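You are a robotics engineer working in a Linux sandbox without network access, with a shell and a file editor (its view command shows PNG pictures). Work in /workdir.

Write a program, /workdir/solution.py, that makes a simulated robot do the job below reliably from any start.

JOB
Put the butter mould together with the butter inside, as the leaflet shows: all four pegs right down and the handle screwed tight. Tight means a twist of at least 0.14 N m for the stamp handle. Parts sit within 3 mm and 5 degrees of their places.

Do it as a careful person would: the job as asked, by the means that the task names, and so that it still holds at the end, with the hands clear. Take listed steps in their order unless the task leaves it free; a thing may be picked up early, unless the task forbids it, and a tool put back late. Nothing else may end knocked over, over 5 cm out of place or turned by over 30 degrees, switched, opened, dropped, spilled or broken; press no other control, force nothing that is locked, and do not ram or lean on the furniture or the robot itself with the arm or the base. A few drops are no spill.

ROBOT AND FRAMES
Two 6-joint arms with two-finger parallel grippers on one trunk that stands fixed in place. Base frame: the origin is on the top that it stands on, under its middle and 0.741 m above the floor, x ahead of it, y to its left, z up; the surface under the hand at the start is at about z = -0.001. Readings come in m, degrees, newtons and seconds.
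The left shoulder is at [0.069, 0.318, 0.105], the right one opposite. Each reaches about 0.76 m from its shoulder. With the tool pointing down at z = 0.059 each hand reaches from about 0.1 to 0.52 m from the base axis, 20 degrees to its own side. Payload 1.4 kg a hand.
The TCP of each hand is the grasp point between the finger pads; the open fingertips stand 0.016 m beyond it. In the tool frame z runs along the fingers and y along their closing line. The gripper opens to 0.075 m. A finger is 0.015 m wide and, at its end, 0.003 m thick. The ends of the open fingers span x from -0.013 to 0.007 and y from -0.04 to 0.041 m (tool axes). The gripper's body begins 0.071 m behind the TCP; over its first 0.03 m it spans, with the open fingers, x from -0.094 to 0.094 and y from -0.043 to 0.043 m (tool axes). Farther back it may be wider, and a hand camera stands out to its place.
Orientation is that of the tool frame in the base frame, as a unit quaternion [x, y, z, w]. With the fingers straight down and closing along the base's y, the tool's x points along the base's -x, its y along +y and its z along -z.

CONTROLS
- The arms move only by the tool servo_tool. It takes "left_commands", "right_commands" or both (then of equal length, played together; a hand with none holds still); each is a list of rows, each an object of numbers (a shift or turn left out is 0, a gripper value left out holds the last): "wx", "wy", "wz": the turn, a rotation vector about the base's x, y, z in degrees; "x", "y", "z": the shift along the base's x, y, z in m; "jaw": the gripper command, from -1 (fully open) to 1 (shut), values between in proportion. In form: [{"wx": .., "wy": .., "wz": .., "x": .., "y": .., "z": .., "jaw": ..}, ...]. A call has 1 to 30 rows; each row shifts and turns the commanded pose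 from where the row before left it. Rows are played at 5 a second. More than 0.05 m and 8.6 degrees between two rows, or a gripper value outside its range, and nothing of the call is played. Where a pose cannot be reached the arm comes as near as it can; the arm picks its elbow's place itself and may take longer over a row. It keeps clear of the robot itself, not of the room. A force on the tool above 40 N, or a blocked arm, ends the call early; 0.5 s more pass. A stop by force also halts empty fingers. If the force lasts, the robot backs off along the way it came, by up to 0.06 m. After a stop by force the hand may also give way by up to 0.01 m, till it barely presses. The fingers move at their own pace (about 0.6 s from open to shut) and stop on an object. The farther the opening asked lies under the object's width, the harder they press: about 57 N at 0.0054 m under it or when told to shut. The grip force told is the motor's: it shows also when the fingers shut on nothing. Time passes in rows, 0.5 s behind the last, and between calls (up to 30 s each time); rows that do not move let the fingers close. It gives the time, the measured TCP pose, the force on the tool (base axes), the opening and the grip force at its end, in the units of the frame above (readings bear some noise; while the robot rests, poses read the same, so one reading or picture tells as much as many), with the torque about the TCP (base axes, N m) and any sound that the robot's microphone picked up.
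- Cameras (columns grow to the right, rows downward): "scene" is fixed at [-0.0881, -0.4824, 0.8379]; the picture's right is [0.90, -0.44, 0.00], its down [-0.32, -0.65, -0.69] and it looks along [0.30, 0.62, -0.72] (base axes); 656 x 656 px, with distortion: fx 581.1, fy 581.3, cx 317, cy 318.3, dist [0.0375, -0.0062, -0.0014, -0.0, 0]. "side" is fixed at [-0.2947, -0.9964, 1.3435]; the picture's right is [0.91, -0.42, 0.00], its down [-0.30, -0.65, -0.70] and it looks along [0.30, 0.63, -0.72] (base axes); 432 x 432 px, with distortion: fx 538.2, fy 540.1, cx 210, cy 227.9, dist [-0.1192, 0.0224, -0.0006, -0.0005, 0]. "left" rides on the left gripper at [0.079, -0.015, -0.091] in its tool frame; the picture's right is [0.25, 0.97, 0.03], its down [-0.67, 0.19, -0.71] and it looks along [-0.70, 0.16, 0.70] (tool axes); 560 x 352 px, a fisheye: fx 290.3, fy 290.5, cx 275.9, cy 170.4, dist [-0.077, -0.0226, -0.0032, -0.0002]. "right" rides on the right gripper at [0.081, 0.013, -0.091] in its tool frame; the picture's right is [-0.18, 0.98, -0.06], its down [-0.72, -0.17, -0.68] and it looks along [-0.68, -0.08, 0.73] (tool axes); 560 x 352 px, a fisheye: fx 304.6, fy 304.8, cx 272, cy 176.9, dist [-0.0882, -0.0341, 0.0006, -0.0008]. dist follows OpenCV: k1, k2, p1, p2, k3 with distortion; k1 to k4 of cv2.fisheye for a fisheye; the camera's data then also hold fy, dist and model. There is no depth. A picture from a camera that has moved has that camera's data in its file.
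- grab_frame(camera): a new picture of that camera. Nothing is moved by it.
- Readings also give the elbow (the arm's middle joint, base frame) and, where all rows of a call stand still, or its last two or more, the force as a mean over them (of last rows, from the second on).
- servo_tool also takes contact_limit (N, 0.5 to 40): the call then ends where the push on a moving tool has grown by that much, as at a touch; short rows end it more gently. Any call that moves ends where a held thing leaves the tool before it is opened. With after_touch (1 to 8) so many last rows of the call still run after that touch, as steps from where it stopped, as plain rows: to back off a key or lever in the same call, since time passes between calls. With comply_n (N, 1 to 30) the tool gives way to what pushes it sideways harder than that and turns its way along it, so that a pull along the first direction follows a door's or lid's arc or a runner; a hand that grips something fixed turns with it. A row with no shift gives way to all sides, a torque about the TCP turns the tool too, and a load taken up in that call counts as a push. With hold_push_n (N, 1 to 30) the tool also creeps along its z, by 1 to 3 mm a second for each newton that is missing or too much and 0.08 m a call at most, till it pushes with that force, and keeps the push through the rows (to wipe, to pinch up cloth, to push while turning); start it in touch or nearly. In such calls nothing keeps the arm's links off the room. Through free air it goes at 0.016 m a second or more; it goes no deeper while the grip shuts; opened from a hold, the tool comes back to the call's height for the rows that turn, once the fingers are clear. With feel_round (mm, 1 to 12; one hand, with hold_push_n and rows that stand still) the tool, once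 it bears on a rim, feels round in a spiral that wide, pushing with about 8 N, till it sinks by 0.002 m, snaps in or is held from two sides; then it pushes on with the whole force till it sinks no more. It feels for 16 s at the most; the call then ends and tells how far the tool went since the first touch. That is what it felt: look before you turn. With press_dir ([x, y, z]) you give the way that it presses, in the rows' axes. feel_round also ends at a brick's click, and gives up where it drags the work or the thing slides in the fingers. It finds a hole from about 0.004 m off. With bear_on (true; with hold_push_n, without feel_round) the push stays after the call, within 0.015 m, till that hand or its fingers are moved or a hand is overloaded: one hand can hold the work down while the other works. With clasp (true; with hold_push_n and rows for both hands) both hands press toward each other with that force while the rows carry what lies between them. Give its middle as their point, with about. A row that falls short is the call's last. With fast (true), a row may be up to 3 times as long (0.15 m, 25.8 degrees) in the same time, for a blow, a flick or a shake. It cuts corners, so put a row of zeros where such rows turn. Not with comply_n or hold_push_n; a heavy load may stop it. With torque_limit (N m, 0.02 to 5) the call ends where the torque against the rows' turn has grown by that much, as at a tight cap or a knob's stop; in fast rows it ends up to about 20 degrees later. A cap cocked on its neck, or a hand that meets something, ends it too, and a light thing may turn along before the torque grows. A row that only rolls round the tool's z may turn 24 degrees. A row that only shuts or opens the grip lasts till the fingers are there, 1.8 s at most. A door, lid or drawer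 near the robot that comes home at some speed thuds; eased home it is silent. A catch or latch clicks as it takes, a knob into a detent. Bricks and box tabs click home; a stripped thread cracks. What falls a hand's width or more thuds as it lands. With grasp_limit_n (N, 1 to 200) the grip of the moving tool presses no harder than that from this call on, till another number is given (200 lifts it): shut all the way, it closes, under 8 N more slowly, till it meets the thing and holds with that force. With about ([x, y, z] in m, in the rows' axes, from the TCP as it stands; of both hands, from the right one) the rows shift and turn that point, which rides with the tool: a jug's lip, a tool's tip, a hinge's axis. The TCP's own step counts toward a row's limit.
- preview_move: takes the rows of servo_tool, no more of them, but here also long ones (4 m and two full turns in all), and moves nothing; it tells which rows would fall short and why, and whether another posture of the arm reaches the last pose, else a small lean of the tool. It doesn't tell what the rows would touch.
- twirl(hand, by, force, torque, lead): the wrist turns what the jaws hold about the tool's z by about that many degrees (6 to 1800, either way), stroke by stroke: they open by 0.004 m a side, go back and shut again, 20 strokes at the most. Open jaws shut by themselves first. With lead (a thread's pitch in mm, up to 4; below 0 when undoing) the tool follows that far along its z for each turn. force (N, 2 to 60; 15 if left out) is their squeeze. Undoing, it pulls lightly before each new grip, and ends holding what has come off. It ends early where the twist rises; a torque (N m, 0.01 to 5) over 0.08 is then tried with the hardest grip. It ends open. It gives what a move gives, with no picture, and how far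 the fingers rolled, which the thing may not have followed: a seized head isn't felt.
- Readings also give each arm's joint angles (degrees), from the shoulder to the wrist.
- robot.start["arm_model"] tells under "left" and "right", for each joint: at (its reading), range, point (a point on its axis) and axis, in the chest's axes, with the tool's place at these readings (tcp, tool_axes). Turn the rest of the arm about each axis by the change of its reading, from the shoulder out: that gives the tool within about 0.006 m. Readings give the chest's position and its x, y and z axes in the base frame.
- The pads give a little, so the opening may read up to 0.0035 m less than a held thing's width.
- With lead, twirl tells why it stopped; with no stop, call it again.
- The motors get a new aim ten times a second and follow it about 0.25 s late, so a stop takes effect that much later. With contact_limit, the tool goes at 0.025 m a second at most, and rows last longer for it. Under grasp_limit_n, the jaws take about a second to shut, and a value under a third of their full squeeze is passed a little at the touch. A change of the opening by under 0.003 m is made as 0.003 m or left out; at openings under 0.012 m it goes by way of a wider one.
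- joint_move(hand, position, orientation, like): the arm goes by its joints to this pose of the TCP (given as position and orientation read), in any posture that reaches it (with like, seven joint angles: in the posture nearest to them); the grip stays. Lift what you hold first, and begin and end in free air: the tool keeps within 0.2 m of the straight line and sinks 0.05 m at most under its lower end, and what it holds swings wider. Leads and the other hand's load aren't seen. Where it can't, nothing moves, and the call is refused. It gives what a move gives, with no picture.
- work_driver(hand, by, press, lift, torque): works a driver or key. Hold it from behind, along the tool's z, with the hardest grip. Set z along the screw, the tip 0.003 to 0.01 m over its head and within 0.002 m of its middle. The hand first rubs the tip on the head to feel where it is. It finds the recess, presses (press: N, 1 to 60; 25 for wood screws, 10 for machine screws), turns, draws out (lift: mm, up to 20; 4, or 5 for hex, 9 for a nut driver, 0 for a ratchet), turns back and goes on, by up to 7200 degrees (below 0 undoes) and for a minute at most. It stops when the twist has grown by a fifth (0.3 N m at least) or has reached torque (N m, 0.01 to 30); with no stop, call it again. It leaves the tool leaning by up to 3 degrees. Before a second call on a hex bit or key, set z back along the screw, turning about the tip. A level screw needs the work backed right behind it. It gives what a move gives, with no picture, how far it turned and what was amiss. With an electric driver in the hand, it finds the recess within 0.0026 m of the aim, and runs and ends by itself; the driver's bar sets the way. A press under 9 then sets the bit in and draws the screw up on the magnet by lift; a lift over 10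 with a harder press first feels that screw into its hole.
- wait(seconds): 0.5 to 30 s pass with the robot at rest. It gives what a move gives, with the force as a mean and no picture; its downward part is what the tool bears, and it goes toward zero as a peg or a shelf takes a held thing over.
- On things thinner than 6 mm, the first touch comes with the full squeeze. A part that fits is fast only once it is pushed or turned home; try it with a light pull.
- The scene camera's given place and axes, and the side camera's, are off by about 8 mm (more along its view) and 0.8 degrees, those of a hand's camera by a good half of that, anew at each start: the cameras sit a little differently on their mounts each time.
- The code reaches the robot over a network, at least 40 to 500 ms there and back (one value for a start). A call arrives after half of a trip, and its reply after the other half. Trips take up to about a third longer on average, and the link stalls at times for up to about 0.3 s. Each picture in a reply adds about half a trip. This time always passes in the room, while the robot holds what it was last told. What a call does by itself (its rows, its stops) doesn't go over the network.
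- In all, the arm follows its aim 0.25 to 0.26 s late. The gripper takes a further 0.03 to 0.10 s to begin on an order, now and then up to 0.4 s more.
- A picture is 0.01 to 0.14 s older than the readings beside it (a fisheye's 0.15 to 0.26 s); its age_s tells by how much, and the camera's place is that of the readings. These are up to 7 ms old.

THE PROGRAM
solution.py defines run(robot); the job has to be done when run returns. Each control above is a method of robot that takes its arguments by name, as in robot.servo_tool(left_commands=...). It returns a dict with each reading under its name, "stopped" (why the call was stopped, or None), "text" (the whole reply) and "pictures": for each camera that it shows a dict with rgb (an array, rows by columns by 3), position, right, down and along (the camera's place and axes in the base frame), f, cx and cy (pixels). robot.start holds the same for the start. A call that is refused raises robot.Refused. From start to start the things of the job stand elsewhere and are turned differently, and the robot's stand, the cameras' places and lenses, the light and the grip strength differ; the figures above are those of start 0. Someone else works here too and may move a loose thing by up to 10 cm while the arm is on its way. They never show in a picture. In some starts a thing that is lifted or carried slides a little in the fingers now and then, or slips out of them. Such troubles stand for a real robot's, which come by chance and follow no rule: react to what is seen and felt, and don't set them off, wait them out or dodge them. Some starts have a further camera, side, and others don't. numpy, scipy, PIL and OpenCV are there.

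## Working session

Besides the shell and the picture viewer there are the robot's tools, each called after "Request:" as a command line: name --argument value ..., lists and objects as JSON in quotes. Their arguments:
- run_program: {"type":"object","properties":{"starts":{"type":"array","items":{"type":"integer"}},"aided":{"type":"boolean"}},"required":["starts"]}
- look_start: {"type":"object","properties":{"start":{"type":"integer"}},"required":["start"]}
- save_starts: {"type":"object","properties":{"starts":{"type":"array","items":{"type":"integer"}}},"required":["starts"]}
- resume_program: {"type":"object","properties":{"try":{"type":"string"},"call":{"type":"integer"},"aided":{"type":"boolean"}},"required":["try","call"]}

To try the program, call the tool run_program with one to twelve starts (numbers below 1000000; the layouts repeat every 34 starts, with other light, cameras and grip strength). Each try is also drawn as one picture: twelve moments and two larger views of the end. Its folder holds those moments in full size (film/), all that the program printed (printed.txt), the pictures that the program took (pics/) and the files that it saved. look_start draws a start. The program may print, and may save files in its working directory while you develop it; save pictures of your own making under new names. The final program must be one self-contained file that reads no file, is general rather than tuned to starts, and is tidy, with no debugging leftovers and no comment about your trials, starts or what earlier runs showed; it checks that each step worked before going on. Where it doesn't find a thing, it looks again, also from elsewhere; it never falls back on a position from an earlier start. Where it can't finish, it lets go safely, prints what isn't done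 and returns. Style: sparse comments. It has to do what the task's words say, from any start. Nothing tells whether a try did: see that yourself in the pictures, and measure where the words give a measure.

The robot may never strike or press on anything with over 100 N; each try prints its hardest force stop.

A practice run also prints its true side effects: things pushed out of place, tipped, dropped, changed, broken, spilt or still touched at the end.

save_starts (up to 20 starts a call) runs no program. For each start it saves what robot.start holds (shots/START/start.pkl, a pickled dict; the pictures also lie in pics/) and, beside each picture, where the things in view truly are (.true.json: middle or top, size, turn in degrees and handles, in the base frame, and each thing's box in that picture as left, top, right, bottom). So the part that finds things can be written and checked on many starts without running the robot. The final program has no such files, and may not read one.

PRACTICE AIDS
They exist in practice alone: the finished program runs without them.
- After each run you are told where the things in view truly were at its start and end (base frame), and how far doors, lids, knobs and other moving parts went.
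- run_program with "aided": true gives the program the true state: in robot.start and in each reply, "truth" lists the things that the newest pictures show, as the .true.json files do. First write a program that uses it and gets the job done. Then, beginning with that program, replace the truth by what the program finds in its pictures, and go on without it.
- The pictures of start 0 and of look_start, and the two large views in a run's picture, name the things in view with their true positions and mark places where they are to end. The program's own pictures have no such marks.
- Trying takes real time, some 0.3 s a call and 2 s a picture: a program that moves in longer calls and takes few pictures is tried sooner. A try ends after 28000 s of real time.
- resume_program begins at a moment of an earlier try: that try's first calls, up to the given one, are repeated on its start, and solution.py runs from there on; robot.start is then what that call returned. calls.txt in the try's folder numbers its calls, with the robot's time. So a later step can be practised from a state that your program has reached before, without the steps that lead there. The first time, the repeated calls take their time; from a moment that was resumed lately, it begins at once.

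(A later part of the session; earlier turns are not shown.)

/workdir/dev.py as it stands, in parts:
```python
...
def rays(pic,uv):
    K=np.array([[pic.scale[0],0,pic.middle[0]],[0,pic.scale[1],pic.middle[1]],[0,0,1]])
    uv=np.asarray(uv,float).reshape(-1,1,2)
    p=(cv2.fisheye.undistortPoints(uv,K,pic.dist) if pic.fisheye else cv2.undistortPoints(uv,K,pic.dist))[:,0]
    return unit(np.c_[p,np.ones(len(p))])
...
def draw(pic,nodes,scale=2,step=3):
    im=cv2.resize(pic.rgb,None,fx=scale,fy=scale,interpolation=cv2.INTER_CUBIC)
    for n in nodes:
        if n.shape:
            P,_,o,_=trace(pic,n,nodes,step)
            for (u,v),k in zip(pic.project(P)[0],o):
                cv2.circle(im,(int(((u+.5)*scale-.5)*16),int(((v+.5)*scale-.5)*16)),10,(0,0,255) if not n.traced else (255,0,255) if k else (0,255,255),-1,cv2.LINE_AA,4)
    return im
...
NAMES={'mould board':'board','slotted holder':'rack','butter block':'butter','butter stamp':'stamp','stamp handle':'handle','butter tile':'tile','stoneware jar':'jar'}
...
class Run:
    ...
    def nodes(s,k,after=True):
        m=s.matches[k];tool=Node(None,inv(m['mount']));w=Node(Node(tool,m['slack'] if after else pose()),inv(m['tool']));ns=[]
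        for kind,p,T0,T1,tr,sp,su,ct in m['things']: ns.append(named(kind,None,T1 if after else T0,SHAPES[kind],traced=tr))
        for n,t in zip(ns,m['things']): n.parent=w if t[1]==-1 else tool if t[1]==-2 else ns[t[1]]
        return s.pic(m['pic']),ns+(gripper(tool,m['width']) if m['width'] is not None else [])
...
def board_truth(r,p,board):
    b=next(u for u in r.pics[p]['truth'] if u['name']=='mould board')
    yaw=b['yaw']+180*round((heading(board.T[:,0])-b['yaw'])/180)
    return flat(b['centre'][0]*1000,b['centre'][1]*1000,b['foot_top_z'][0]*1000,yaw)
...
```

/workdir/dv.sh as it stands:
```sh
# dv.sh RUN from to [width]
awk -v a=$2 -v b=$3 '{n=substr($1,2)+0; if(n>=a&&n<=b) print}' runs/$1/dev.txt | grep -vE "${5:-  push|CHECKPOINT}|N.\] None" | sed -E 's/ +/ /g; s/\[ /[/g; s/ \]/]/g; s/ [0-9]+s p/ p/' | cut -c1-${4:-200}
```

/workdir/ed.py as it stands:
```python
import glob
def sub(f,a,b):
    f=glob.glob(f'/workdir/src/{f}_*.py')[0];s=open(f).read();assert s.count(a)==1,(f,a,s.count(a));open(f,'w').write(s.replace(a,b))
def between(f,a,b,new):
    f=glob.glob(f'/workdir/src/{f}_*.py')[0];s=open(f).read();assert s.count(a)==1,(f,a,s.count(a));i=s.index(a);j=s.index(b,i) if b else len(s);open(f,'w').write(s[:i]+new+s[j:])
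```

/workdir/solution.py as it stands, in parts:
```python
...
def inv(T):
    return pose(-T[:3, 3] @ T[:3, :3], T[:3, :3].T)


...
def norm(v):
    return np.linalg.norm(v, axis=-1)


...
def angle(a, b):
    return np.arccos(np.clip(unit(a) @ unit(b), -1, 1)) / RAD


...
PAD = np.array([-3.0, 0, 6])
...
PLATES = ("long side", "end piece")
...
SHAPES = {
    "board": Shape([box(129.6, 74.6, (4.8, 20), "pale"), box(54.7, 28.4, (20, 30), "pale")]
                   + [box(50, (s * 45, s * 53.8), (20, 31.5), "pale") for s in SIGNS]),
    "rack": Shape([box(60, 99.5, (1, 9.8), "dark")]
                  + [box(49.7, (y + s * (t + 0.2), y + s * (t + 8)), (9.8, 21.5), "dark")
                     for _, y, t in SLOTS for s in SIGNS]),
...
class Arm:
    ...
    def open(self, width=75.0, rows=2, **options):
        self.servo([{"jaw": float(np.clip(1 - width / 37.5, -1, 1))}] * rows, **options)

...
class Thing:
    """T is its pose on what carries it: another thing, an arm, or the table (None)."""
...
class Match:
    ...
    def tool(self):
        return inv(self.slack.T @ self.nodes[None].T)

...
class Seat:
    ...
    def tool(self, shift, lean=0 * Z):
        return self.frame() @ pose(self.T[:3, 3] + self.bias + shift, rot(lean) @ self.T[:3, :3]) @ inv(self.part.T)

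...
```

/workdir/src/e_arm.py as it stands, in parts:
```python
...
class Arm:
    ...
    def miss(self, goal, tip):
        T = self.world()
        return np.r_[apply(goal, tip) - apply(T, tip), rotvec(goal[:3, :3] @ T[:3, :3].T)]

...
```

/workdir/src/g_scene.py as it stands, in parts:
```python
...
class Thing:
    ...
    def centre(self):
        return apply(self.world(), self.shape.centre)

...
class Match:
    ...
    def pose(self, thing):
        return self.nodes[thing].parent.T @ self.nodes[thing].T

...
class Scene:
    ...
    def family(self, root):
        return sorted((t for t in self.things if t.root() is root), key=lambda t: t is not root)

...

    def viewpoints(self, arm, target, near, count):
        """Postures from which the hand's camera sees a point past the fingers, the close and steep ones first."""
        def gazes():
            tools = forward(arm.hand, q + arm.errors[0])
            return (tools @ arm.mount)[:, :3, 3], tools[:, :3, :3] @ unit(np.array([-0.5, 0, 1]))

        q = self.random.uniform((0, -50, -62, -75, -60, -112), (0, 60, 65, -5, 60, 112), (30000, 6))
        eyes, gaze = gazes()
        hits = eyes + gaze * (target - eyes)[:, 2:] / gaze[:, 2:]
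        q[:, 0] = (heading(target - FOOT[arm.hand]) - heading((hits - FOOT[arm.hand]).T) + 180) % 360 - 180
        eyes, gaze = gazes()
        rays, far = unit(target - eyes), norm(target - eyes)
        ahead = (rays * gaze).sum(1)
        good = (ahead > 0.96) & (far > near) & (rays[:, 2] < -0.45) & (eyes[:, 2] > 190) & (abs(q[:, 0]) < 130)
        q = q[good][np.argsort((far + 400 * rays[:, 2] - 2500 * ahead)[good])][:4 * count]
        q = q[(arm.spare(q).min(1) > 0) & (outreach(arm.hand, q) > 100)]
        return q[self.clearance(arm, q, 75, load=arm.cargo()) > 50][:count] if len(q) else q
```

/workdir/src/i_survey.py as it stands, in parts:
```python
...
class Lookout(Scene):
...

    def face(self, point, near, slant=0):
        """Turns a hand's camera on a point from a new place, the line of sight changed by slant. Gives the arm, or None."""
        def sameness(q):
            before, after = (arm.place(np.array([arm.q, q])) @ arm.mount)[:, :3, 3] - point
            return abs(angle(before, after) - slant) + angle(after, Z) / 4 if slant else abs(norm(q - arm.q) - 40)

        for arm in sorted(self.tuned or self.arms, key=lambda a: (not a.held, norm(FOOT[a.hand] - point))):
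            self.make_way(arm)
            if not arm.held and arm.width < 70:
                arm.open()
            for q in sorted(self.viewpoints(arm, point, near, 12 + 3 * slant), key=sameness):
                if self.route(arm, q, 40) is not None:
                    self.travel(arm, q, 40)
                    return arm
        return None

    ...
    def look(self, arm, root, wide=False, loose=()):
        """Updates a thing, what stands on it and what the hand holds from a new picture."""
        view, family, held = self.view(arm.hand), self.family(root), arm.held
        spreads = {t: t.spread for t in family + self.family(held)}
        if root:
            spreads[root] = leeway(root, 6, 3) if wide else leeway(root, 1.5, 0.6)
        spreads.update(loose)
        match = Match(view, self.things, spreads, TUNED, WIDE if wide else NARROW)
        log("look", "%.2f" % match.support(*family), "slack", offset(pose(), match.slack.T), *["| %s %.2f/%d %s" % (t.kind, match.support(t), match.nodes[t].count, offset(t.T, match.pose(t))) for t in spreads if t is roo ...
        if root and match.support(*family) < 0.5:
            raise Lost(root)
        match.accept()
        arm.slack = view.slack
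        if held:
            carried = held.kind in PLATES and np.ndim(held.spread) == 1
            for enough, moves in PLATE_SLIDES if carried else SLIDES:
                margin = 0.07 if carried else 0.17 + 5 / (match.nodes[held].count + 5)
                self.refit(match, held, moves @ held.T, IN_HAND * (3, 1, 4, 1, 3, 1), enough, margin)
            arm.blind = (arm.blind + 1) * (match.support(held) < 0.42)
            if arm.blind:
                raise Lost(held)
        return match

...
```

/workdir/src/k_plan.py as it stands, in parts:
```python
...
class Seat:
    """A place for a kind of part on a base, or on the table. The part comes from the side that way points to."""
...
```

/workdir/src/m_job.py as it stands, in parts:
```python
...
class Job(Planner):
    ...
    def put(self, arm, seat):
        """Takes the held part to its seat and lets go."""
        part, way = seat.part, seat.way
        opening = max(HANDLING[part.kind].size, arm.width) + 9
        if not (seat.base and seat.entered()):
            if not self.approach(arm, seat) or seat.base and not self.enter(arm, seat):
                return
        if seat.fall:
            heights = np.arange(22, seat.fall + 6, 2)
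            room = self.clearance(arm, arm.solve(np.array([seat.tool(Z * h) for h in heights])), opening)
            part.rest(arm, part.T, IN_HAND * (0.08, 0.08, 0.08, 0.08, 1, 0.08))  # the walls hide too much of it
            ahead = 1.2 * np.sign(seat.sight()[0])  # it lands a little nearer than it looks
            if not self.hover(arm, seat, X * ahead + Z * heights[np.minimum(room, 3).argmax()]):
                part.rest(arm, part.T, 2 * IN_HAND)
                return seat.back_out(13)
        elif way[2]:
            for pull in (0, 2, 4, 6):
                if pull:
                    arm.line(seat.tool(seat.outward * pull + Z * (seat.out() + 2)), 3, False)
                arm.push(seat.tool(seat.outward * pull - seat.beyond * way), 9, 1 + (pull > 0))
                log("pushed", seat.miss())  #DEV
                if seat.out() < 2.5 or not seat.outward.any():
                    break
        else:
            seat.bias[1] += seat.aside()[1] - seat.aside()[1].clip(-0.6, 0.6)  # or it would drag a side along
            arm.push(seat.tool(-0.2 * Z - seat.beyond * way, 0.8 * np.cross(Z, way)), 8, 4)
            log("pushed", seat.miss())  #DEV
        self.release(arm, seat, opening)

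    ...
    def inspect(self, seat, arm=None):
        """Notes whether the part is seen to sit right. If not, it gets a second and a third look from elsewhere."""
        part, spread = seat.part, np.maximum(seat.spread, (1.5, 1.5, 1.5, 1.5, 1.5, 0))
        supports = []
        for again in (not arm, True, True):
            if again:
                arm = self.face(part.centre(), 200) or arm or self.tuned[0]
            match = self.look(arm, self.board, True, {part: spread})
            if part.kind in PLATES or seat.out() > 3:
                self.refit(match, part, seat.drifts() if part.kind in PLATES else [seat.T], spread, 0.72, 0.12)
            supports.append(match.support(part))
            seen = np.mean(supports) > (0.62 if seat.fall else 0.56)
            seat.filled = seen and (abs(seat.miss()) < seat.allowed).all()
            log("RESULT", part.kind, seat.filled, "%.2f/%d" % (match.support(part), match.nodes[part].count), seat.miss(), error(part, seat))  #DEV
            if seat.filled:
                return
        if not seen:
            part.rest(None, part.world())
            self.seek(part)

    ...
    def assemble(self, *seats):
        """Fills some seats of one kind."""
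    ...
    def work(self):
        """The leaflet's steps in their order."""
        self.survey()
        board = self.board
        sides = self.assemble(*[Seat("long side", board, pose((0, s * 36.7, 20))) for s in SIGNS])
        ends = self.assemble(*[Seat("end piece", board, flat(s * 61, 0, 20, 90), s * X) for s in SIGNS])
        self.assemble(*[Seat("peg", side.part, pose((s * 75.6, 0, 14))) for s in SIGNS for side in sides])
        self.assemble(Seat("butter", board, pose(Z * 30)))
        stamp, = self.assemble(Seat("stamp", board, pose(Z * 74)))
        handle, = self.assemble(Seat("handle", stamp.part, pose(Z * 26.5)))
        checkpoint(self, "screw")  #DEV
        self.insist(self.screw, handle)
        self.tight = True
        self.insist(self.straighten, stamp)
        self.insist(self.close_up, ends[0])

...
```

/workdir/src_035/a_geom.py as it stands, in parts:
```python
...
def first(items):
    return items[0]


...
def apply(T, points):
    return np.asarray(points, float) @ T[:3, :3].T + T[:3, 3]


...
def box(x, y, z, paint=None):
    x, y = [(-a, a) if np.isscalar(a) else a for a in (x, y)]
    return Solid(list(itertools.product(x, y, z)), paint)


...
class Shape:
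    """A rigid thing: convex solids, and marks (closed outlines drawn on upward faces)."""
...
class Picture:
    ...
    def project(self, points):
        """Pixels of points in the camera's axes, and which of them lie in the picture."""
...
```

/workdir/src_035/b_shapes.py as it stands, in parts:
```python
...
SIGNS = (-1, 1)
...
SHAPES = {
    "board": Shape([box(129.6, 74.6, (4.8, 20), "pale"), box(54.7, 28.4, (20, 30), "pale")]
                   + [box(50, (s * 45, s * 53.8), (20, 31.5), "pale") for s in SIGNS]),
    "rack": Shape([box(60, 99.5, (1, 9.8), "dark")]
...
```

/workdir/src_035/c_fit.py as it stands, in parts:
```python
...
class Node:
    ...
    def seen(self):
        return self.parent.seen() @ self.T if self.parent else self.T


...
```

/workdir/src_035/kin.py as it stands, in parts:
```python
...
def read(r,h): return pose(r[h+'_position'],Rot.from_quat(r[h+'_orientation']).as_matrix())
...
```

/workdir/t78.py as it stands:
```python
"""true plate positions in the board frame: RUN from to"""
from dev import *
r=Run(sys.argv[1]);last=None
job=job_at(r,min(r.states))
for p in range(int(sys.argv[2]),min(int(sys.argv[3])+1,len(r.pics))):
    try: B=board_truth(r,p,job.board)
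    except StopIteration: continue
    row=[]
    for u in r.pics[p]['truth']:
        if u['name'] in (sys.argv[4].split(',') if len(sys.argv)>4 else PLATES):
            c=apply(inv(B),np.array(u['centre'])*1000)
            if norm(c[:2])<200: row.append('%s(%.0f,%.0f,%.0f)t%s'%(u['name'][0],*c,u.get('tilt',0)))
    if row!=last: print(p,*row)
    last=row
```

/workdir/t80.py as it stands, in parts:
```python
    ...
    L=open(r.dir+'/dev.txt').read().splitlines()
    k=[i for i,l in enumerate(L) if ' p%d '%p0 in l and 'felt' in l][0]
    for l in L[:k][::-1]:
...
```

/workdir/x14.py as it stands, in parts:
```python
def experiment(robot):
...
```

```bash
cd /workdir && (python3 t84.py 'dz=-1.4' 'dz=-1.2,k=(1.002,1.008,1)' 'dz=-1.6,k=(1.004,1.008,1)' 'dz=-1.2,x=130,y=75' > b.txt &  python3 t84.py 'dz=-1.2,k=1.004' 'dz=-2,k=1.005'  'top=18.6,z=3.5,x=130,y=75' 'dz=-1.2,k=1.005,rz=32.5' > a.txt; wait); cat b.txt a.txt | grep sup
```

```text
dz=-1.4 sup 0.874 0.880 | seated along 0.31 rms [0.68 0.75 0.29] | end  along 1.47 rms [1.07 1.22 1.27] | peg along 2.08 rms [1.32 0.89 0.72]
dz=-1.2,k=(1.002,1.008,1) sup 0.873 0.880 | seated along 0.45 rms [0.75 0.74 0.32] | end  along 0.69 rms [1.1  1.02 1.03] | peg along 1.66 rms [1.17 0.8  0.82]
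dz=-1.6,k=(1.004,1.008,1) sup 0.874 0.880 | seated along 0.17 rms [0.69 0.72 0.31] | end  along 0.56 rms [1.16 0.98 1.07] | peg along 1.23 rms [1.02 0.79 0.78]
dz=-1.2,x=130,y=75 sup 0.871 0.880 | seated along 0.33 rms [0.69 0.75 0.31] | end  along 1.08 rms [1.12 1.12 1.03] | peg along 1.48 rms [1.09 0.81 0.75]
dz=-1.2,k=1.004 sup 0.872 0.880 | seated along 0.33 rms [0.74 0.75 0.31] | end  along 1.06 rms [1.17 1.08 0.99] | peg along 1.36 rms [1.09 0.82 0.73]
dz=-2,k=1.005 sup 0.873 0.881 | seated along -0.03 rms [0.79 0.7  0.3 ] | end  along 0.73 rms [1.21 0.98 1.18] | peg along 1.02 rms [0.99 0.81 0.69]
top=18.6,z=3.5,x=130,y=75 sup 0.865 0.878 | seated along 0.48 rms [0.74 0.76 0.3 ] | end  along 1.06 rms [1.05 1.23 1.06] | peg along 1.48 rms [1.2  0.8  0.78]
dz=-1.2,k=1.005,rz=32.5 sup 0.866 0.878 | seated along 0.36 rms [0.79 0.76 0.33] | end  along 1.08 rms [1.24 1.13 1.02] | peg along 1.19 rms [1.07 0.81 0.77]
```

```bash
cd /workdir && cat > e33.py <<'E'
from ed import *
sub('b','''    "board": Shape([box(129.6, 74.6, (4.8, 20), "pale"), box(54.7, 28.4, (20, 30), "pale")]
                   + [box(50, (s * 45, s * 53.8), (20, 31.5), "pale") for s in SIGNS]),''','''    "board": Shape([box(130.1, 75.2, (3.3, 18.5), "pale"), box(54.9, 28.6, (18.5, 28.5), "pale")]
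                   + [box(50.2, (s * 45.3, s * 54.2), (18.5, 30), "pale") for s in SIGNS]),''')
sub('m','ahead = 1.2 * np.sign','ahead = 0.6 * np.sign')
sub('i','spreads = {t: t.spread for t in family + self.family(held)}','spreads = {t: t.spread for t in family + self.family(held) if t.spread is not None}')
sub('m','''        self.assemble(Seat("butter", board, pose(Z * 30)))
''','''        butter, = self.assemble(Seat("butter", board, pose(Z * 30)))
        butter.part.spread, butter.part.margin = None, 5  # from now on the inside shows only through dark slits
''')
E
python3 e33.py; sh dv.sh 036_start345 128 140 150 'CHECKPOINT|push |settled.*\]$' | sed 's/true /T/' ; sh dv.sh 036_start345 178 310 150 'CHECKPOINT|look|push |settled.*\]$' | sed 's/true /T/'; sh dv.sh 036_start333 305 345 150 'CHECKPOINT|look|push |settled.*\]$' | sed 's/true /T/'
```

```text
[129 p41 m831] look 0.82 slack [0.1 0.2 0.3 0.1 0.3 -0.] | rack 0.73/190 [-0.2 3.9 0. -0. 0. 0.1]
[129 p41 m831] part 0.85/84 err [1.8 -0.1 -0.2]
[131 p42 m832] look 0.82 slack [-0.5 -0.6 0.5 0.3 0.2 -0.] | rack 0.74/286 [0.6 -0.6 -0. -0. 0. -0.3]
[131 p42 m832] part 0.94/101 err [2.5 0.9 -0.3]
[134 p42 m832] gripped 13.4 54.7 [0.7 -0. 0.1 -0.2 -0.2 0.1]
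[136 p42 m832] SAYS servo_tool ['stopped in row 10 (left hand): the held thing left the tool; the commanded pose is now the measured one'] stopped in 
[136 p42 m832] LOST long side
[179 p52 m1160] part 0.80/92 err [3.6 1.8 -0.1]
[181 p53 m1161] part 0.73/93 err [3.9 1.1 -0.1]
[184 p53 m1161] gripped 11.4 55.2 [0.6 0.4 -0.1 -0.2 0.2 -0.1]
[187 p54 m1302] slide? end piece 0.57 -> 0.91 [24.3 0.1 -3.6 0.4 -7.2 0.7] TAKEN
[191 p55 m1303] pushed [-0.4 -0.7 15. 0.1 -0.2 0.1]
[195 p55 m1303] PLAN end piece right tilt -0 cost 7.3 direct
[197 p56 m1304] LOST end piece
[200 p57 m1363] recover end piece 1.01 1 [394.9 -101.6 32.] 0 err [3.1 0.6 -0.]
[203 p58 m1484] recover end piece 0.91 2 [386. -97.7 37.7] 0 err [12. -3.3 -5.7]
[203 p58 m1484] PLAN end piece right tilt -0 cost 7.3 direct
[205 p59 m1485] part 0.88/78 err [5.3 -2.3 -4.7]
[207 p60 m1486] part 0.86/89 err [4.3 -1.5 -3.5]
[212 p60 m1486] gripped 11.3 54.9 [1.3 0.8 0.6 -0.2 -0.3 0.2]
[221 p62 m1488] squared 2.7 [-45.5 -1.9 0.8 -0.1 1.1 -0.] T[-106.2 -1.4 52.] t1 err [-0.3 0.4 -0.9]
[222 p63 m1489] squared 2.7 [-45.7 -2.6 0.2 -0. 1.3 -0.1] T[-106.2 -1.4 52.] t1 err [-0.2 1.2 -0.2]
[227 p65 m1491] pecked [-28.4 -1.2 -0.5 -0.6 -1.6 0.4] [0. -0.8 -0.2] [4.0, -2.5, -0.2] T[-89.3 0.8 54.] t2 err [1. 1.6 2.4]
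[235 p65 m1491] pushed [-1. -1. -0.2 -0.1 0.3 0.2]
[240 p66 m1492] RESULT end piece True 0.79/64 [-0.3 -0.6 0.2 -0.3 0.4 -0.] T[-61.1 -0.3 52.] t0 err [-0. 0.2 -0.3]
[242 p67 m1493] CREEP [0.5 1.5 0.1] ['[', '0.6'] ['[', '0.5'] ['[-61.1', '-0.3']
[242 p67 m1493] PLAN end piece right tilt 10 cost 1.0 direct
[244 p68 m1494] part 0.86/95 err [3.8 0.2 -0.2]
[246 p69 m1495] part 0.77/98 err [4. 1.2 -0.3]
[254 p69 m1495] gripped 11.4 55.0 [-0.8 -0.2 -3.9 0.3 -0.6 -0.1]
[257 p70 m1636] slide? end piece 0.80 -> 0.84 [-0.2 0.1 -0.6 -0.1 -0.2 -0.1] 
[263 p71 m1637] squared -5.5 [38.8 2.7 0.2 0.2 0.4 0.2] T[100. 3. 52.] t1 err [0.1 0.4 -0.3]
[264 p72 m1638] squared -5.5 [38.7 2.5 0.1 0.2 0.3 0.2] T[100. 3. 52.] t1 err [0.2 0.5 -0.2]
[276 p74 m1640] pecked [29.7 -2.5 0.8 0. 0. 0.] [0. -2.4 -0.5] [1.4, 4.0, 0.2] T[90.3 -0.7 52.] t0 err [-0.4 1.8 -0.9]
[283 p74 m1640] pushed [-1. -2.4 1.2 -0. 0. -0.1]
[288 p75 m1641] RESULT end piece False 0.80/106 [-3.1 -2.1 0.1 -0.1 2.8 -0.3] T[61.2 -0.7 52.] t0 err [1.8 1.3 -0.1]
[290 p76 m1642] RESULT end piece False 0.75/97 [-6.9 -1.2 0.7 0.7 5.9 0.] T[61.2 -0.7 52.] t0 err [3.8 0.9 -0.6]
[292 p77 m1643] RESULT end piece True 0.73/101 [-0.3 -0.7 1.1 1.4 0.2 -0.1] T[61.2 -0.7 52.] t0 err [0.4 0.8 -1.2]
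[294 p78 m1662] slide? end piece 0.65 -> 0.72 [0. 0. -0. 0. -0. -0.] 
[294 p78 m1662] CREEP [-0.8 -1. -1.3 -0.3] ['[', '-0.4'] ['[-0.5', '36.1'] ['[-62.1', '-0.3'] ['[61.2', '-0.7']
[294 p78 m1662] PLAN peg right tilt -0 cost 0.7 direct
[296 p79 m1663] part 0.89/31 err [-0.9 4.4 -0.]
[298 p80 m1664] part 0.90/36 err [-1.4 4.5 -0.]
[302 p80 m1664] gripped 12.6 55.3 [0.4 0.5 0.6 -0.4 -0.5 -0.]
[307 p82 m1684] slide? peg 0.57 -> 0.71 [2.3 -0.7 -3.2 -0.4 0.8 -0.1] 
[307 p78 m1020] pushed [0.5 -0.2 0.3 -0. -0.5 -0.1]
[312 p79 m1021] RESULT peg True 0.88/28 [-0.2 -0.4 0.2 -0.3 0.1 0.] T[-75.8 34.9 68.] t0 err [-1.2 -0.6 -0.2]
[312 p79 m1021] PLAN peg right tilt -0 cost 2.7 direct
[314 p80 m1022] part 0.88/30 err [2.1 -1.3 -0.]
[316 p81 m1023] part 0.90/35 err [1.9 -1.2 -0.]
[320 p81 m1023] gripped 12.5 57.5 [-1.4 0.2 -1.5 -1. -0.5 0.3]
[326 p81 m1023] LOST peg
[331 p82 m1082] recover peg 0.81 1 [162.4 94. 7.3] 90 err [-2.4 -4. -0.3]
[335 p83 m1203] recover peg 0.91 2 [162.6 94. 7.] 90 err [-2.6 -4. -0.]
[335 p83 m1203] PLAN peg left tilt -50 cost 19.3 direct
[337 p84 m1204] LOST peg
[339 p85 m1263] recover peg 0.81 1 [98.8 14.8 7.] 90 err [-1.8 -4.8 0.]
[341 p86 m1384] recover peg 0.81 2 [98.4 14.8 6.6] 90 err [-1.4 -4.8 0.4]
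[341 p86 m1384] PLAN peg left tilt -110 cost 73.2 [414. 330. 7.]
[343 p87 m1385] part 0.89/61 err [-0.5 -6.7 -0.9]
[345 p88 m1386] part 0.86/68 err [-0.4 -6.9 -1.1]
```

```bash
cd /workdir && sh dv.sh 036_start345 176 192 170 'CHECKPOINT|settled.*\]$' | grep -E "PLAN|push|look.*end" | sed 's/true /T/' ; sh dv.sh 036_start333 392 520 130 'CHECKPOINT|look|settled|part ' | sed 's/true /T/' | head -64; python3 t78.py 036_start333 70 125 | tail -5
```

```text
[177 p51 m1159] PLAN end piece right tilt -0 cost 8.6 direct
[187 p54 m1162] look 0.83 slack [-0.1 -0.1 -0.3 0.2 0.1 0.] | board 0.82/81 [-1.3 -0.8 0. 0. 0. -0.] | end piece 0.57/107 [-3.9 -0. -0.2 2.3 5.1 -0.9]
[189 p55 m1303] look 0.00 slack [0. 0. 0. 0. 0. 0.] | end piece 0.89/102 [1.2 -0.3 1.1 -0.1 -0.7 0.1]
[191 p55 m1303] push [0.3 0.4 -8.7 -0.1 0.1 0.] [0. 0.4 1. -1.3 0. 0.] [2.9, 1.2, 9.0]
[191 p55 m1303] pushed [-0.4 -0.7 15. 0.1 -0.2 0.1]
[393 p95 m1447] slide? peg 0.50 -> 0.73 [-1.3 0.1 -6. 0. 1.7 -0.] 
[393 p95 m1447] pecked [0.5 0.3 24.5 0.9 0.7 -1.7] [0.4 1.1 0.] [-3.5, 2.4, 0.1] T[75. -35.5 84.] t1 err [-0.5 0.6 -8.5]
[394 p95 m1447] push [-1.5 0.1 -2.6 0.1 0.1 0.2] [0. -0.4 1. -1. 0. 0.4] [4.1, -1.4, 1.2]
[394 p95 m1447] pushed [1. -1.2 18.1 0.6 0.5 -1.4]
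[396 p95 m1447] push [-0.7 0.6 -3. 0.2 0.1 0.1] [0. 0. 0.5 -0.5 0. 0.] [0.4, -0.5, 2.8]
[397 p95 m1447] push [0.1 1.2 -3. 0.9 -0.2 0.1] [0. 0. 0.5 -0.5 0.7 0.] [3.9, -1.0, 3.1]
[397 p95 m1447] pushed [0.1 -0.7 9. 0. 0.9 -0.1]
[399 p95 m1447] push [-0.1 0.9 -4.3 0.4 -0.2 -0.] [0. 0. 0.4 -0.4 0.4 0.] [-0.3, 0.0, 3.9]
[400 p95 m1447] push [0.6 1.3 -4.1 0.8 -0.5 0.] [0. 0. 0.4 -0.7 1.2 0.] [2.5, 0.0, 4.1]
[400 p95 m1447] pushed [1.1 0.2 8.2 0.2 1.2 -0.1]
[402 p95 m1447] push [-0.6 1.2 -4.8 0.2 -0.1 0.1] [0. 0. 0.8 -0.8 0. 0.] [0.3, -0.1, 3.4]
[403 p95 m1447] push [0.8 1.5 -3.9 1.2 -0.5 -0.] [0. 0. 0.8 -0.8 1.1 0.] [3.5, -1.2, 4.6]
[403 p95 m1447] pushed [2.2 0.1 8.1 -0.1 1.6 -0.1]
[408 p96 m1448] RESULT peg False 0.78/23 [0.3 -0.2 8.3 0.8 1.8 0.] T[78.6 -35.6 68.] t0 err [0.1 0.6 -8.2]
[412 p97 m1449] RESULT peg False 0.81/17 [-0.4 1. 8.3 -0.2 -1.2 0.] T[78.6 -35.6 68.] t0 err [3.2 -0.1 -8.3]
[414 p98 m1451] slide? peg 0.68 -> 0.65 [0.2 0.7 -8.7 -0.7 -0.4 0.] 
[414 p98 m1451] RESULT peg False 0.68/21 [0.4 -1. 8.8 0.9 0.4 -0.] T[78.6 -35.6 68.] t0 err [0.9 1.7 -8.7]
[414 p98 m1451] PLAN peg right tilt -0 cost 0.1 direct
[424 p100 m1453] gripped 12.2 58.2 [0.2 -0.1 -0.3 -0.2 0. 0.3]
[425 p100 m1453] push [0.3 -0.4 -5.2 -0. 0.7 0.3] [0. 0.4 0.3 -0.3 0.4 0.5] [3.4, 1.4, 3.3]
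[425 p100 m1453] pushed [0.7 -0.2 8.6 -0.3 -0.3 -0.1]
[427 p100 m1453] push [0.4 0.2 -4.4 0. 0. 0.] [0. 0. 0.6 -0.7 0. 0.] [1.3, 2.2, 6.2]
[428 p100 m1453] push [0.2 0.1 -3.3 -0.1 0.2 0.1] [0. 0. 0.9 -1. 0. 0.] [1.3, 2.3, 9.4]
[428 p100 m1453] pushed [1.3 0.4 7.6 -0.1 -0.1 -0.1]
[430 p100 m1453] push [0.1 0.5 -5.2 0.1 0. 0.] [0. 0. 0.9 -1. 0. 0.] [2.1, 3.1, 6.4]
[431 p100 m1453] push [0.6 0.7 -4.2 -0.2 0.2 0.] [0. 0.4 0.9 -1.4 0. 0.] [2.2, 3.4, 7.7]
[431 p100 m1453] pushed [1.7 0.2 7.8 -0.1 0. -0.1]
[433 p100 m1453] push [0.6 1.4 -4.8 0.1 0. 0.] [0. 0. 0.5 -0.9 0. 0.] [0.7, 0.3, 6.0]
[434 p100 m1453] push [0.4 1.5 -4.6 0.1 0.1 0.1] [0. 0. 1. -1.6 0. 0.] [0.9, 0.9, 7.0]
[434 p100 m1453] pushed [1.8 -0.5 8. -0.2 0.3 -0.1]
[439 p101 m1454] RESULT peg False 0.75/32 [-0.1 -1.4 7.8 1.8 -0.4 -0.] T[79.1 -36.5 68.] t0 err [1.8 2.1 -7.8]
[441 p102 m1455] RESULT peg False 0.77/26 [0.8 1.3 6.8 -1.4 1.4 -0.] T[79.1 -36.5 68.] t0 err [0.1 -2. -6.7]
[443 p103 m1456] RESULT peg False 0.82/18 [-0.7 -0.6 8.3 -0.5 -0.1 -0.] T[79.1 -36.5 68.] t0 err [1.9 0.5 -8.3]
[443 p103 m1456] PLAN peg right tilt -0 cost 0.0 direct
[455 p105 m1458] gripped 12.5 58.0 [0.2 -0.4 -0. -0.5 -0.1 0.1]
[456 p105 m1458] push [-0.2 -0.2 -3.6 -0. 0.2 0.1] [0. 0. 0.5 -0.5 0. 0.] [3.7, 1.3, 5.5]
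[456 p105 m1458] pushed [0.5 -0.1 6.6 -0.1 -0. -0.]
[458 p105 m1458] push [-0.2 0. -4.7 0. -0. -0.] [0. 0. 0.9 -0.9 0. 0.] [2.2, 2.1, 4.0]
[459 p105 m1458] push [-0. 0. -4.1 -0. -0. -0.] [0. 0. 1. -1.6 0. 0.] [3.4, 1.0, 8.1]
[459 p105 m1458] pushed [1.2 0.4 6.9 0.1 0.1 0.]
[461 p105 m1458] push [1.1 0.2 -4.6 0. -0.3 0.] [0. 0. 0.8 -1.1 0. 0.] [3.8, 3.7, 4.4]
[462 p105 m1458] push [1. 0.7 -3.5 -0. 0. 0.] [0. 0.3 1. -1.6 0. 0.] [3.5, 0.9, 7.3]
[462 p105 m1458] pushed [1.5 1.3 6.3 0.2 0.4 -0.1]
[464 p105 m1458] push [1.1 1. -3.9 0.1 -0.2 0.1] [0. 0. 0.5 -0.8 0. 0.] [3.3, 1.1, 6.2]
[465 p105 m1458] push [1.3 0.7 -2.9 -0.1 -0.3 0.] [0. 0. 0.8 -1.4 0. 0.] [1.8, -0.2, 9.4]
[465 p105 m1458] pushed [2.3 1.8 5.9 0.5 0.5 -0.2]
[470 p106 m1459] RESULT peg False 0.83/31 [0.4 1.1 5.3 -1.3 1.7 -0.] T[78.6 -35.6 68.] t0 err [-1. -0.3 -5.2]
[472 p107 m1461] slide? peg 0.71 -> 0.60 [0. -0. -6.2 0. 0. 0.] 
[472 p107 m1461] RESULT peg False 0.71/17 [-0.2 0.1 6.4 -0.1 -0.2 -0.] T[78.6 -35.6 68.] t0 err [1.4 0.3 -6.4]
[474 p108 m1463] slide? peg 0.68 -> 0.67 [-0.3 -0.2 -6. 1. -0.4 -0.] 
[474 p108 m1463] RESULT peg False 0.68/21 [0.4 0.5 6.1 -0.8 0.6 0.] T[78.6 -35.6 68.] t0 err [-0.2 -0.1 -6.1]
[474 p108 m1463] PLAN peg right tilt -0 cost 0.0 direct
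[485 p110 m1465] gripped 12.5 57.7 [0.9 0.4 -0.4 0. 0.1 0.4]
[486 p110 m1465] push [-0.8 0.4 -3.7 -0.1 0.3 0.2] [0. 0. 0.3 -0.3 0. 0.] [3.7, 2.1, 4.4]
[486 p110 m1465] pushed [0.4 -1.3 5.6 0.9 -0.3 0.]
[488 p110 m1465] push [-0.1 0.3 -3.6 0. 0.1 0.] [0. 0. 0.5 -0.5 0. 0.] [1.0, 1.4, 4.2]
[489 p110 m1465] push [-0.2 0.2 -2.8 -0.1 0.2 0.] [0. 0. 0.5 -0.5 0. 0.] [2.8, 3.1, 6.3]
[489 p110 m1465] pushed [1.3 -0.8 5.2 -0.2 -0.1 -0.2]
[491 p110 m1465] push [-0.2 0.9 -3.4 0.1 0.1 0.1] [0. 0. 0.5 -0.6 0. 0.] [1.2, 0.9, 7.5]
[492 p110 m1465] push [0.4 0.8 -2.9 -0.2 0.2 0.] [0. 0.4 0.5 -0.6 0. 0.] [2.0, 3.1, 7.1]
[492 p110 m1465] pushed [1.5 -0.3 4.8 -0.1 -0. -0.1]
[494 p110 m1465] push [0.8 1.5 -3.4 0.1 0. -0.] [0. 0.3 0. -0.5 0. 0.] [2.7, 2.5, 7.2]
[495 p110 m1465] push [0.6 1.4 -3. 0.2 0. 0.] [0. 0.3 0.3 -1.1 0. 0.] [0.1, -0.2, 5.7]
[495 p110 m1465] pushed [1.7 -0.6 4.7 -0.2 0.6 -0.1]
101 l(3,-37,52)t0 l(0,36,52)t0 e(64,1,52)t0 e(-61,-1,52)t0
106 l(4,-37,52)t0 l(0,36,52)t0 e(64,1,52)t0 e(-61,-2,52)t1
111 l(4,-37,52)t0 l(0,36,52)t0 e(64,0,52)t0 e(-61,-2,52)t1
116 l(4,-36,52)t0 l(-0,37,52)t0 e(64,1,52)t0 e(-61,-1,53)t2
121 l(5,-35,52)t0 l(0,36,52)t0 e(64,1,52)t0 e(-61,-1,53)t3
```

```bash
cd /workdir && cat show.py; cat > t85.py <<'E'
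from dev import *
r=Run('036_start333');ims=[]
for k in (1447,1448,1449,1450,1451,1454,1455,1460):
    pic,ns=r.nodes(k);m=r.matches[k]
    pegs=[n for n,t in zip(ns,m['things']) if t[0]=='peg' and (t[1]==-2 or t[5] is not None and t[5][2]>1)]
    u,v=pic.project(apply(pegs[0].seen(),Z*45)[None])[0][0]
    im=np.pad(draw(pic,ns,3),((200,200),(200,200),(0,0)));u,v=int(u*3+200),int(v*3+200)
    ims.append(im[v-150:v+150,u-150:u+150])
cv2.imwrite('pics/m.png',np.vstack([np.hstack(ims[:4]),np.hstack(ims[4:])])[...,::-1])
E
python3 t85.py
```

```text
"""show.py RUN cols scale [crop=x,y,w,h] ids: mN match after, bN match before, pN plain picture"""
from dev import *
r=Run(sys.argv[1]);k=float(sys.argv[3]);ims=[];crop=None;ids=[]
for a in sys.argv[4:]:
    if a.startswith('crop'): crop=[int(float(v)*k) for v in a[5:].split(',')];continue
    p,ns=(r.pic(int(a[1:])),[]) if a[0]=='p' else r.nodes(int(a[1:]),a[0]=='m')
    im=draw(p,ns,k,4)
    if p.fisheye: im=im[::-1,::-1]
    if crop: im=im[crop[1]:crop[1]+crop[3],crop[0]:crop[0]+crop[2]]
    ims.append(im);ids.append(a)
mont(ims,int(sys.argv[2]),'/workdir/pics/m.png',flip=False,labels=ids)
```

View /workdir/pics/m.png

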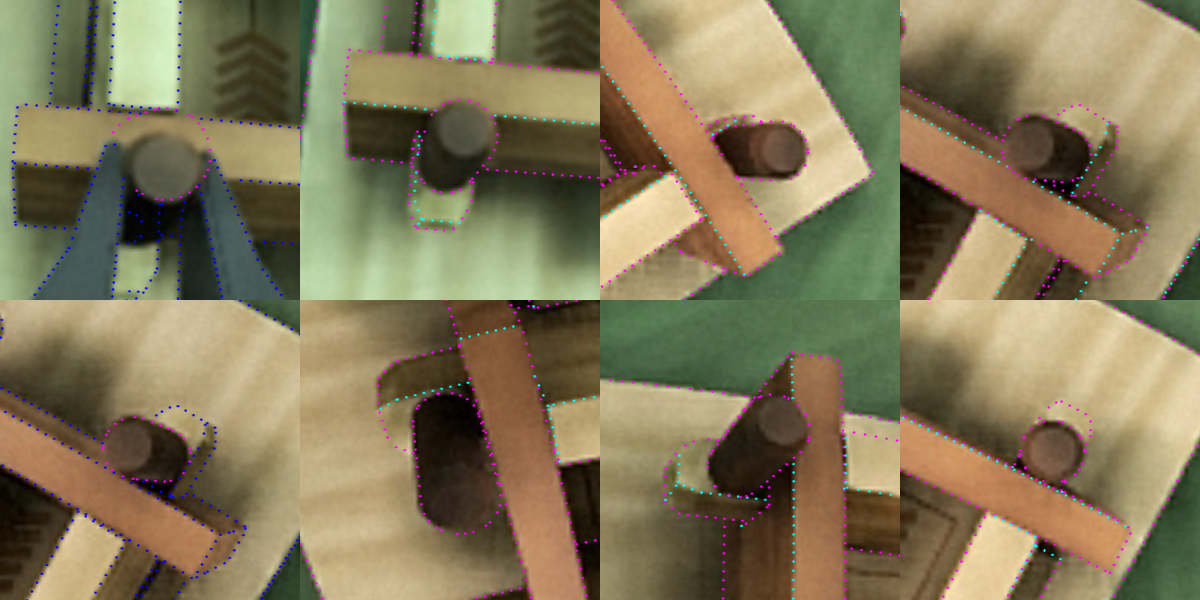

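```bash
cd /workdir && cat > e34.py <<'E'
from ed import *
sub('g','''    def viewpoints(self, arm, target, near, count):
        """Postures from which the hand's camera sees a point past the fingers, the close and steep ones first."""''','''    def viewpoints(self, arm, target, near, count, steep=1.0):
        """Postures from which the hand's camera sees a point past the fingers, the close and duly steep ones first."""''')
sub('g','far + 400 * rays[:, 2] - 2500 * ahead','far + 400 * abs(rays[:, 2] + steep) - 2500 * ahead')
sub('i','def face(self, point, near, slant=0):','def face(self, point, near, slant=0, steep=1.0):')
sub('i','self.viewpoints(arm, point, near, 12 + 3 * slant)','self.viewpoints(arm, point, near, 12 + 3 * slant, steep)')
sub('m','''        part, spread = seat.part, np.maximum(seat.spread, (1.5, 1.5, 1.5, 1.5, 1.5, 0))
        supports = []
''','''        part, spread = seat.part, np.maximum(seat.spread, (1.5, 1.5, max(seat.miss()[2], 1.5), 1.5, 1.5, 0))
        supports = []
''')
sub('m','''                arm = self.face(part.centre(), 200) or arm or self.tuned[0]''','''                arm = self.face(part.centre(), 200, steep=0.7 if part.kind == "peg" else 1) or arm or self.tuned[0]''')
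E
python3 e34.py; sed -i "s/^for name,p0 in .*/for name,p0 in ((sys.argv[1],int(sys.argv[2])),):/; s/ and 'felt' in l//" t80.py; python3 t80.py 036_start345 54 2>&1 | sed -E 's/ +/ /g; s/\[ /[/g; s/ \]/]/g' | head -5;  python3 show.py 036_start345 3 0.9 m1162 m1303 b1304
```

```text
036_start345
 [184 525s p53 m1161] gripped 11.4 55.2 [0.6 0.4 -0.1 -0.2 0.2 -0.1]
 [177 512s p51 m1159] PLAN end piece right tilt -0 cost 8.6 direct
54 err board [-3.06 -0.69 -21.94] tool [-0.48 -2.76 21.99] true in tool [0.16 -1.42 44.18] tilt true 1 est 6.3 sight [-0.1 -0.59 -0.8] grasp [-5.02 1.91 47.86] 107
55 err board [-12.15 -18.92 -17.17] tool [-21.78 -3.36 17.75] true in tool [-0.53 -1.41 44.36] tilt true 3 est 1.2 sight [-0.26 -0.42 -0.87] grasp [-23.15 2.77 53.84] 102
```

View /workdir/pics/m.png

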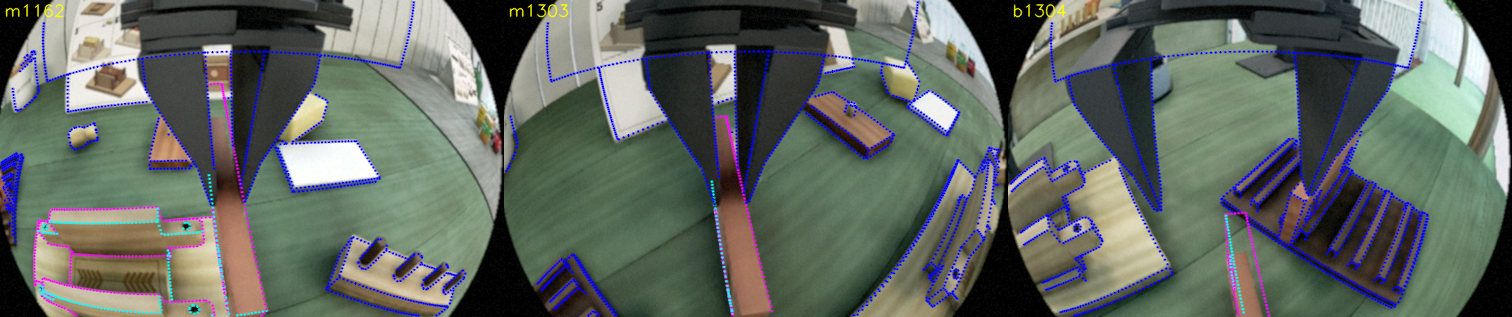

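```bash
cd /workdir && cat > t86.py <<'E'
from dev import *
import re
n=0;C=[]
for d in sorted(glob.glob('runs/0[23]*')):
    try: r=Run(d[5:]);L=open(r.dir+'/dev.txt').read().splitlines()
    except Exception: continue
    if 'experiment(' in open(d+'/solution.py').read().split('RESUME = experiment = None')[-1]: continue
    firsts={}
    for k,m in enumerate(r.matches): firsts.setdefault(m['pic'],k)
    for l in L:
        if '] gripped' not in l: continue
        p=int(re.search(r' p(\d+)',l)[1])+1
        if p not in firsts or not r.pics[p]['truth']: continue
        m=r.matches[firsts[p]];held=[t for t in m['things'] if t[1]==-2]
        b=[t for t in m['things'] if t[0]=='board'][0]
        if not held or not b[4]: continue
        h=held[0];tool=inv(b[3])@m['tool']@inv(m['slack'])
        try: B=board_truth(r,p,Thing('board',b[3]))
        except StopIteration: continue
        est=apply(tool@h[2],SHAPES[h[0]].centre)
        us=[u for u in r.pics[p]['truth'] if NAMES.get(u['name'],u['name'])==h[0]]
        if not us: continue
        u=min(us,key=lambda u:norm(apply(inv(B),np.array(u['centre'])*1000)-est));e=apply(inv(B),np.array(u['centre'])*1000)-est;n+=1
        if h[0] in PLATES and norm(e)<50: C.append((dict(m,pic=0),r.pics[p],apply(inv(tool),est+e),d[5:],p))
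        if 5.5<norm(e)<50: print(d[5:],p,h[0],'world z %.0f'%e[2],'tool',(e@tool[:3,:3]).round(),'tilt',u['tilt'],'was %.0f'%angle((tool@h[2])[:3,2],Z),'grasp',apply(inv(h[2]),PAD).round())
print(n,len(C));pickle.dump(C,open('slides.pkl','wb'))
E
python3 t86.py | sed -E 's/ +/ /g; s/\[ /[/g; s/ \]/]/g'
```

```text
022_start17 45 long side world z -3 tool [7. 1. -3.] tilt 2 was 1 grasp [-45. 0. 48.]
022_start17 52 end piece world z -2 tool [7. -1. -3.] tilt 2 was 2 grasp [-5. 0. 48.]
022_start17 61 end piece world z -7 tool [8. 1. 3.] tilt 1 was 0 grasp [8. -0. 47.]
022_start25 58 end piece world z -5 tool [0. 1. 5.] tilt 1 was 1 grasp [9. -0. 47.]
022_start31 52 end piece world z -8 tool [-1. -2. 8.] tilt 2 was 1 grasp [8. -0. 47.]
022_start31 163 butter world z -6 tool [8. 0. 5.] tilt 13 was 0 grasp [-0. 0. 34.]
030_start307 53 end piece world z -7 tool [4. -0. 7.] tilt 3 was 0 grasp [10. -0. 47.]
030_start314 50 end piece world z -7 tool [2. -1. 7.] tilt 3 was 2 grasp [7. -0. 46.]
030_start315 50 end piece world z -17 tool [2. 0. 17.] tilt 5 was 6 grasp [8. -0. 46.]
033_start318 49 end piece world z -13 tool [1. -0. 13.] tilt 1 was 1 grasp [7. -0. 47.]
033_start319 60 end piece world z -6 tool [-0. 0. 6.] tilt 3 was 2 grasp [8. -0. 46.]
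033_start319 80 end piece world z -8 tool [-1. 0. 8.] tilt 4 was 1 grasp [9. -0. 47.]
033_start323 37 long side world z -2 tool [-5. -0. 7.] tilt 0 was 0 grasp [-19. 0. 44.]
033_start323 45 long side world z -1 tool [5. 0. -5.] tilt 2 was 1 grasp [-44. 0. 48.]
033_start323 52 end piece world z 1 tool [7. -1. -3.] tilt 1 was 1 grasp [57. -0. 53.]
033_start323 60 end piece world z -4 tool [6. 0. 1.] tilt 2 was 1 grasp [57. -0. 52.]
033_start324 36 long side world z 1 tool [-3. 13. -1.] tilt 0 was 0 grasp [18. -0. 44.]
033_start325 43 long side world z -16 tool [3. -0. 16.] tilt 3 was 1 grasp [19. -0. 44.]
033_start326 50 end piece world z -8 tool [1. -0. 8.] tilt 2 was 1 grasp [8. -0. 46.]
033_start326 59 end piece world z -16 tool [-6. 1. 16.] tilt 0 was 0 grasp [-56. 0. 50.]
033_start327 35 long side world z -10 tool [3. -2. 10.] tilt 1 was 1 grasp [-18. 0. 44.]
033_start327 80 peg world z -14 tool [1. -1. 14.] tilt 2 was 3 grasp [-0. 0. 60.]
036_start307 42 long side world z -6 tool [6. 0. 2.] tilt 3 was 1 grasp [-18. 0. 43.]
036_start319 42 long side world z -6 tool [4. -1. 6.] tilt 4 was 0 grasp [18. -0. 44.]
036_start319 49 end piece world z -5 tool [5. 0. 3.] tilt 4 was 1 grasp [54. -0. 54.]
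036_start323 38 long side world z -6 tool [6. 1. 3.] tilt 2 was 1 grasp [-18. 0. 44.]
036_start323 45 long side world z -3 tool [6. 0. -2.] tilt 1 was 1 grasp [-44. 0. 48.]
036_start323 52 end piece world z -2 tool [6. -0. -0.] tilt 1 was 1 grasp [56. -0. 53.]
036_start323 61 end piece world z -4 tool [8. -0. -0.] tilt 3 was 1 grasp [56. -0. 54.]
036_start323 123 handle world z 1 tool [4. -0. -5.] tilt 3 was 0 grasp [-1. -1. 34.]
036_start326 97 peg world z -9 tool [4. -0. 8.] tilt 17 was 18 grasp [2. -0. 56.]
036_start329 36 long side world z -23 tool [5. -1. 23.] tilt 4 was 2 grasp [18. -0. 45.]
036_start332 62 end piece world z -7 tool [2. 1. 7.] tilt 3 was 2 grasp [7. -0. 45.]
036_start333 92 peg world z -10 tool [-9. 0. 5.] tilt 1 was 0 grasp [8. -0. 50.]
036_start345 54 end piece world z -22 tool [-2. -1. 22.] tilt 1 was 1 grasp [-5. 0. 48.]
036_start345 61 end piece world z -5 tool [-2. -3. 5.] tilt 3 was 1 grasp [-57. 0. 51.]
467 184
```

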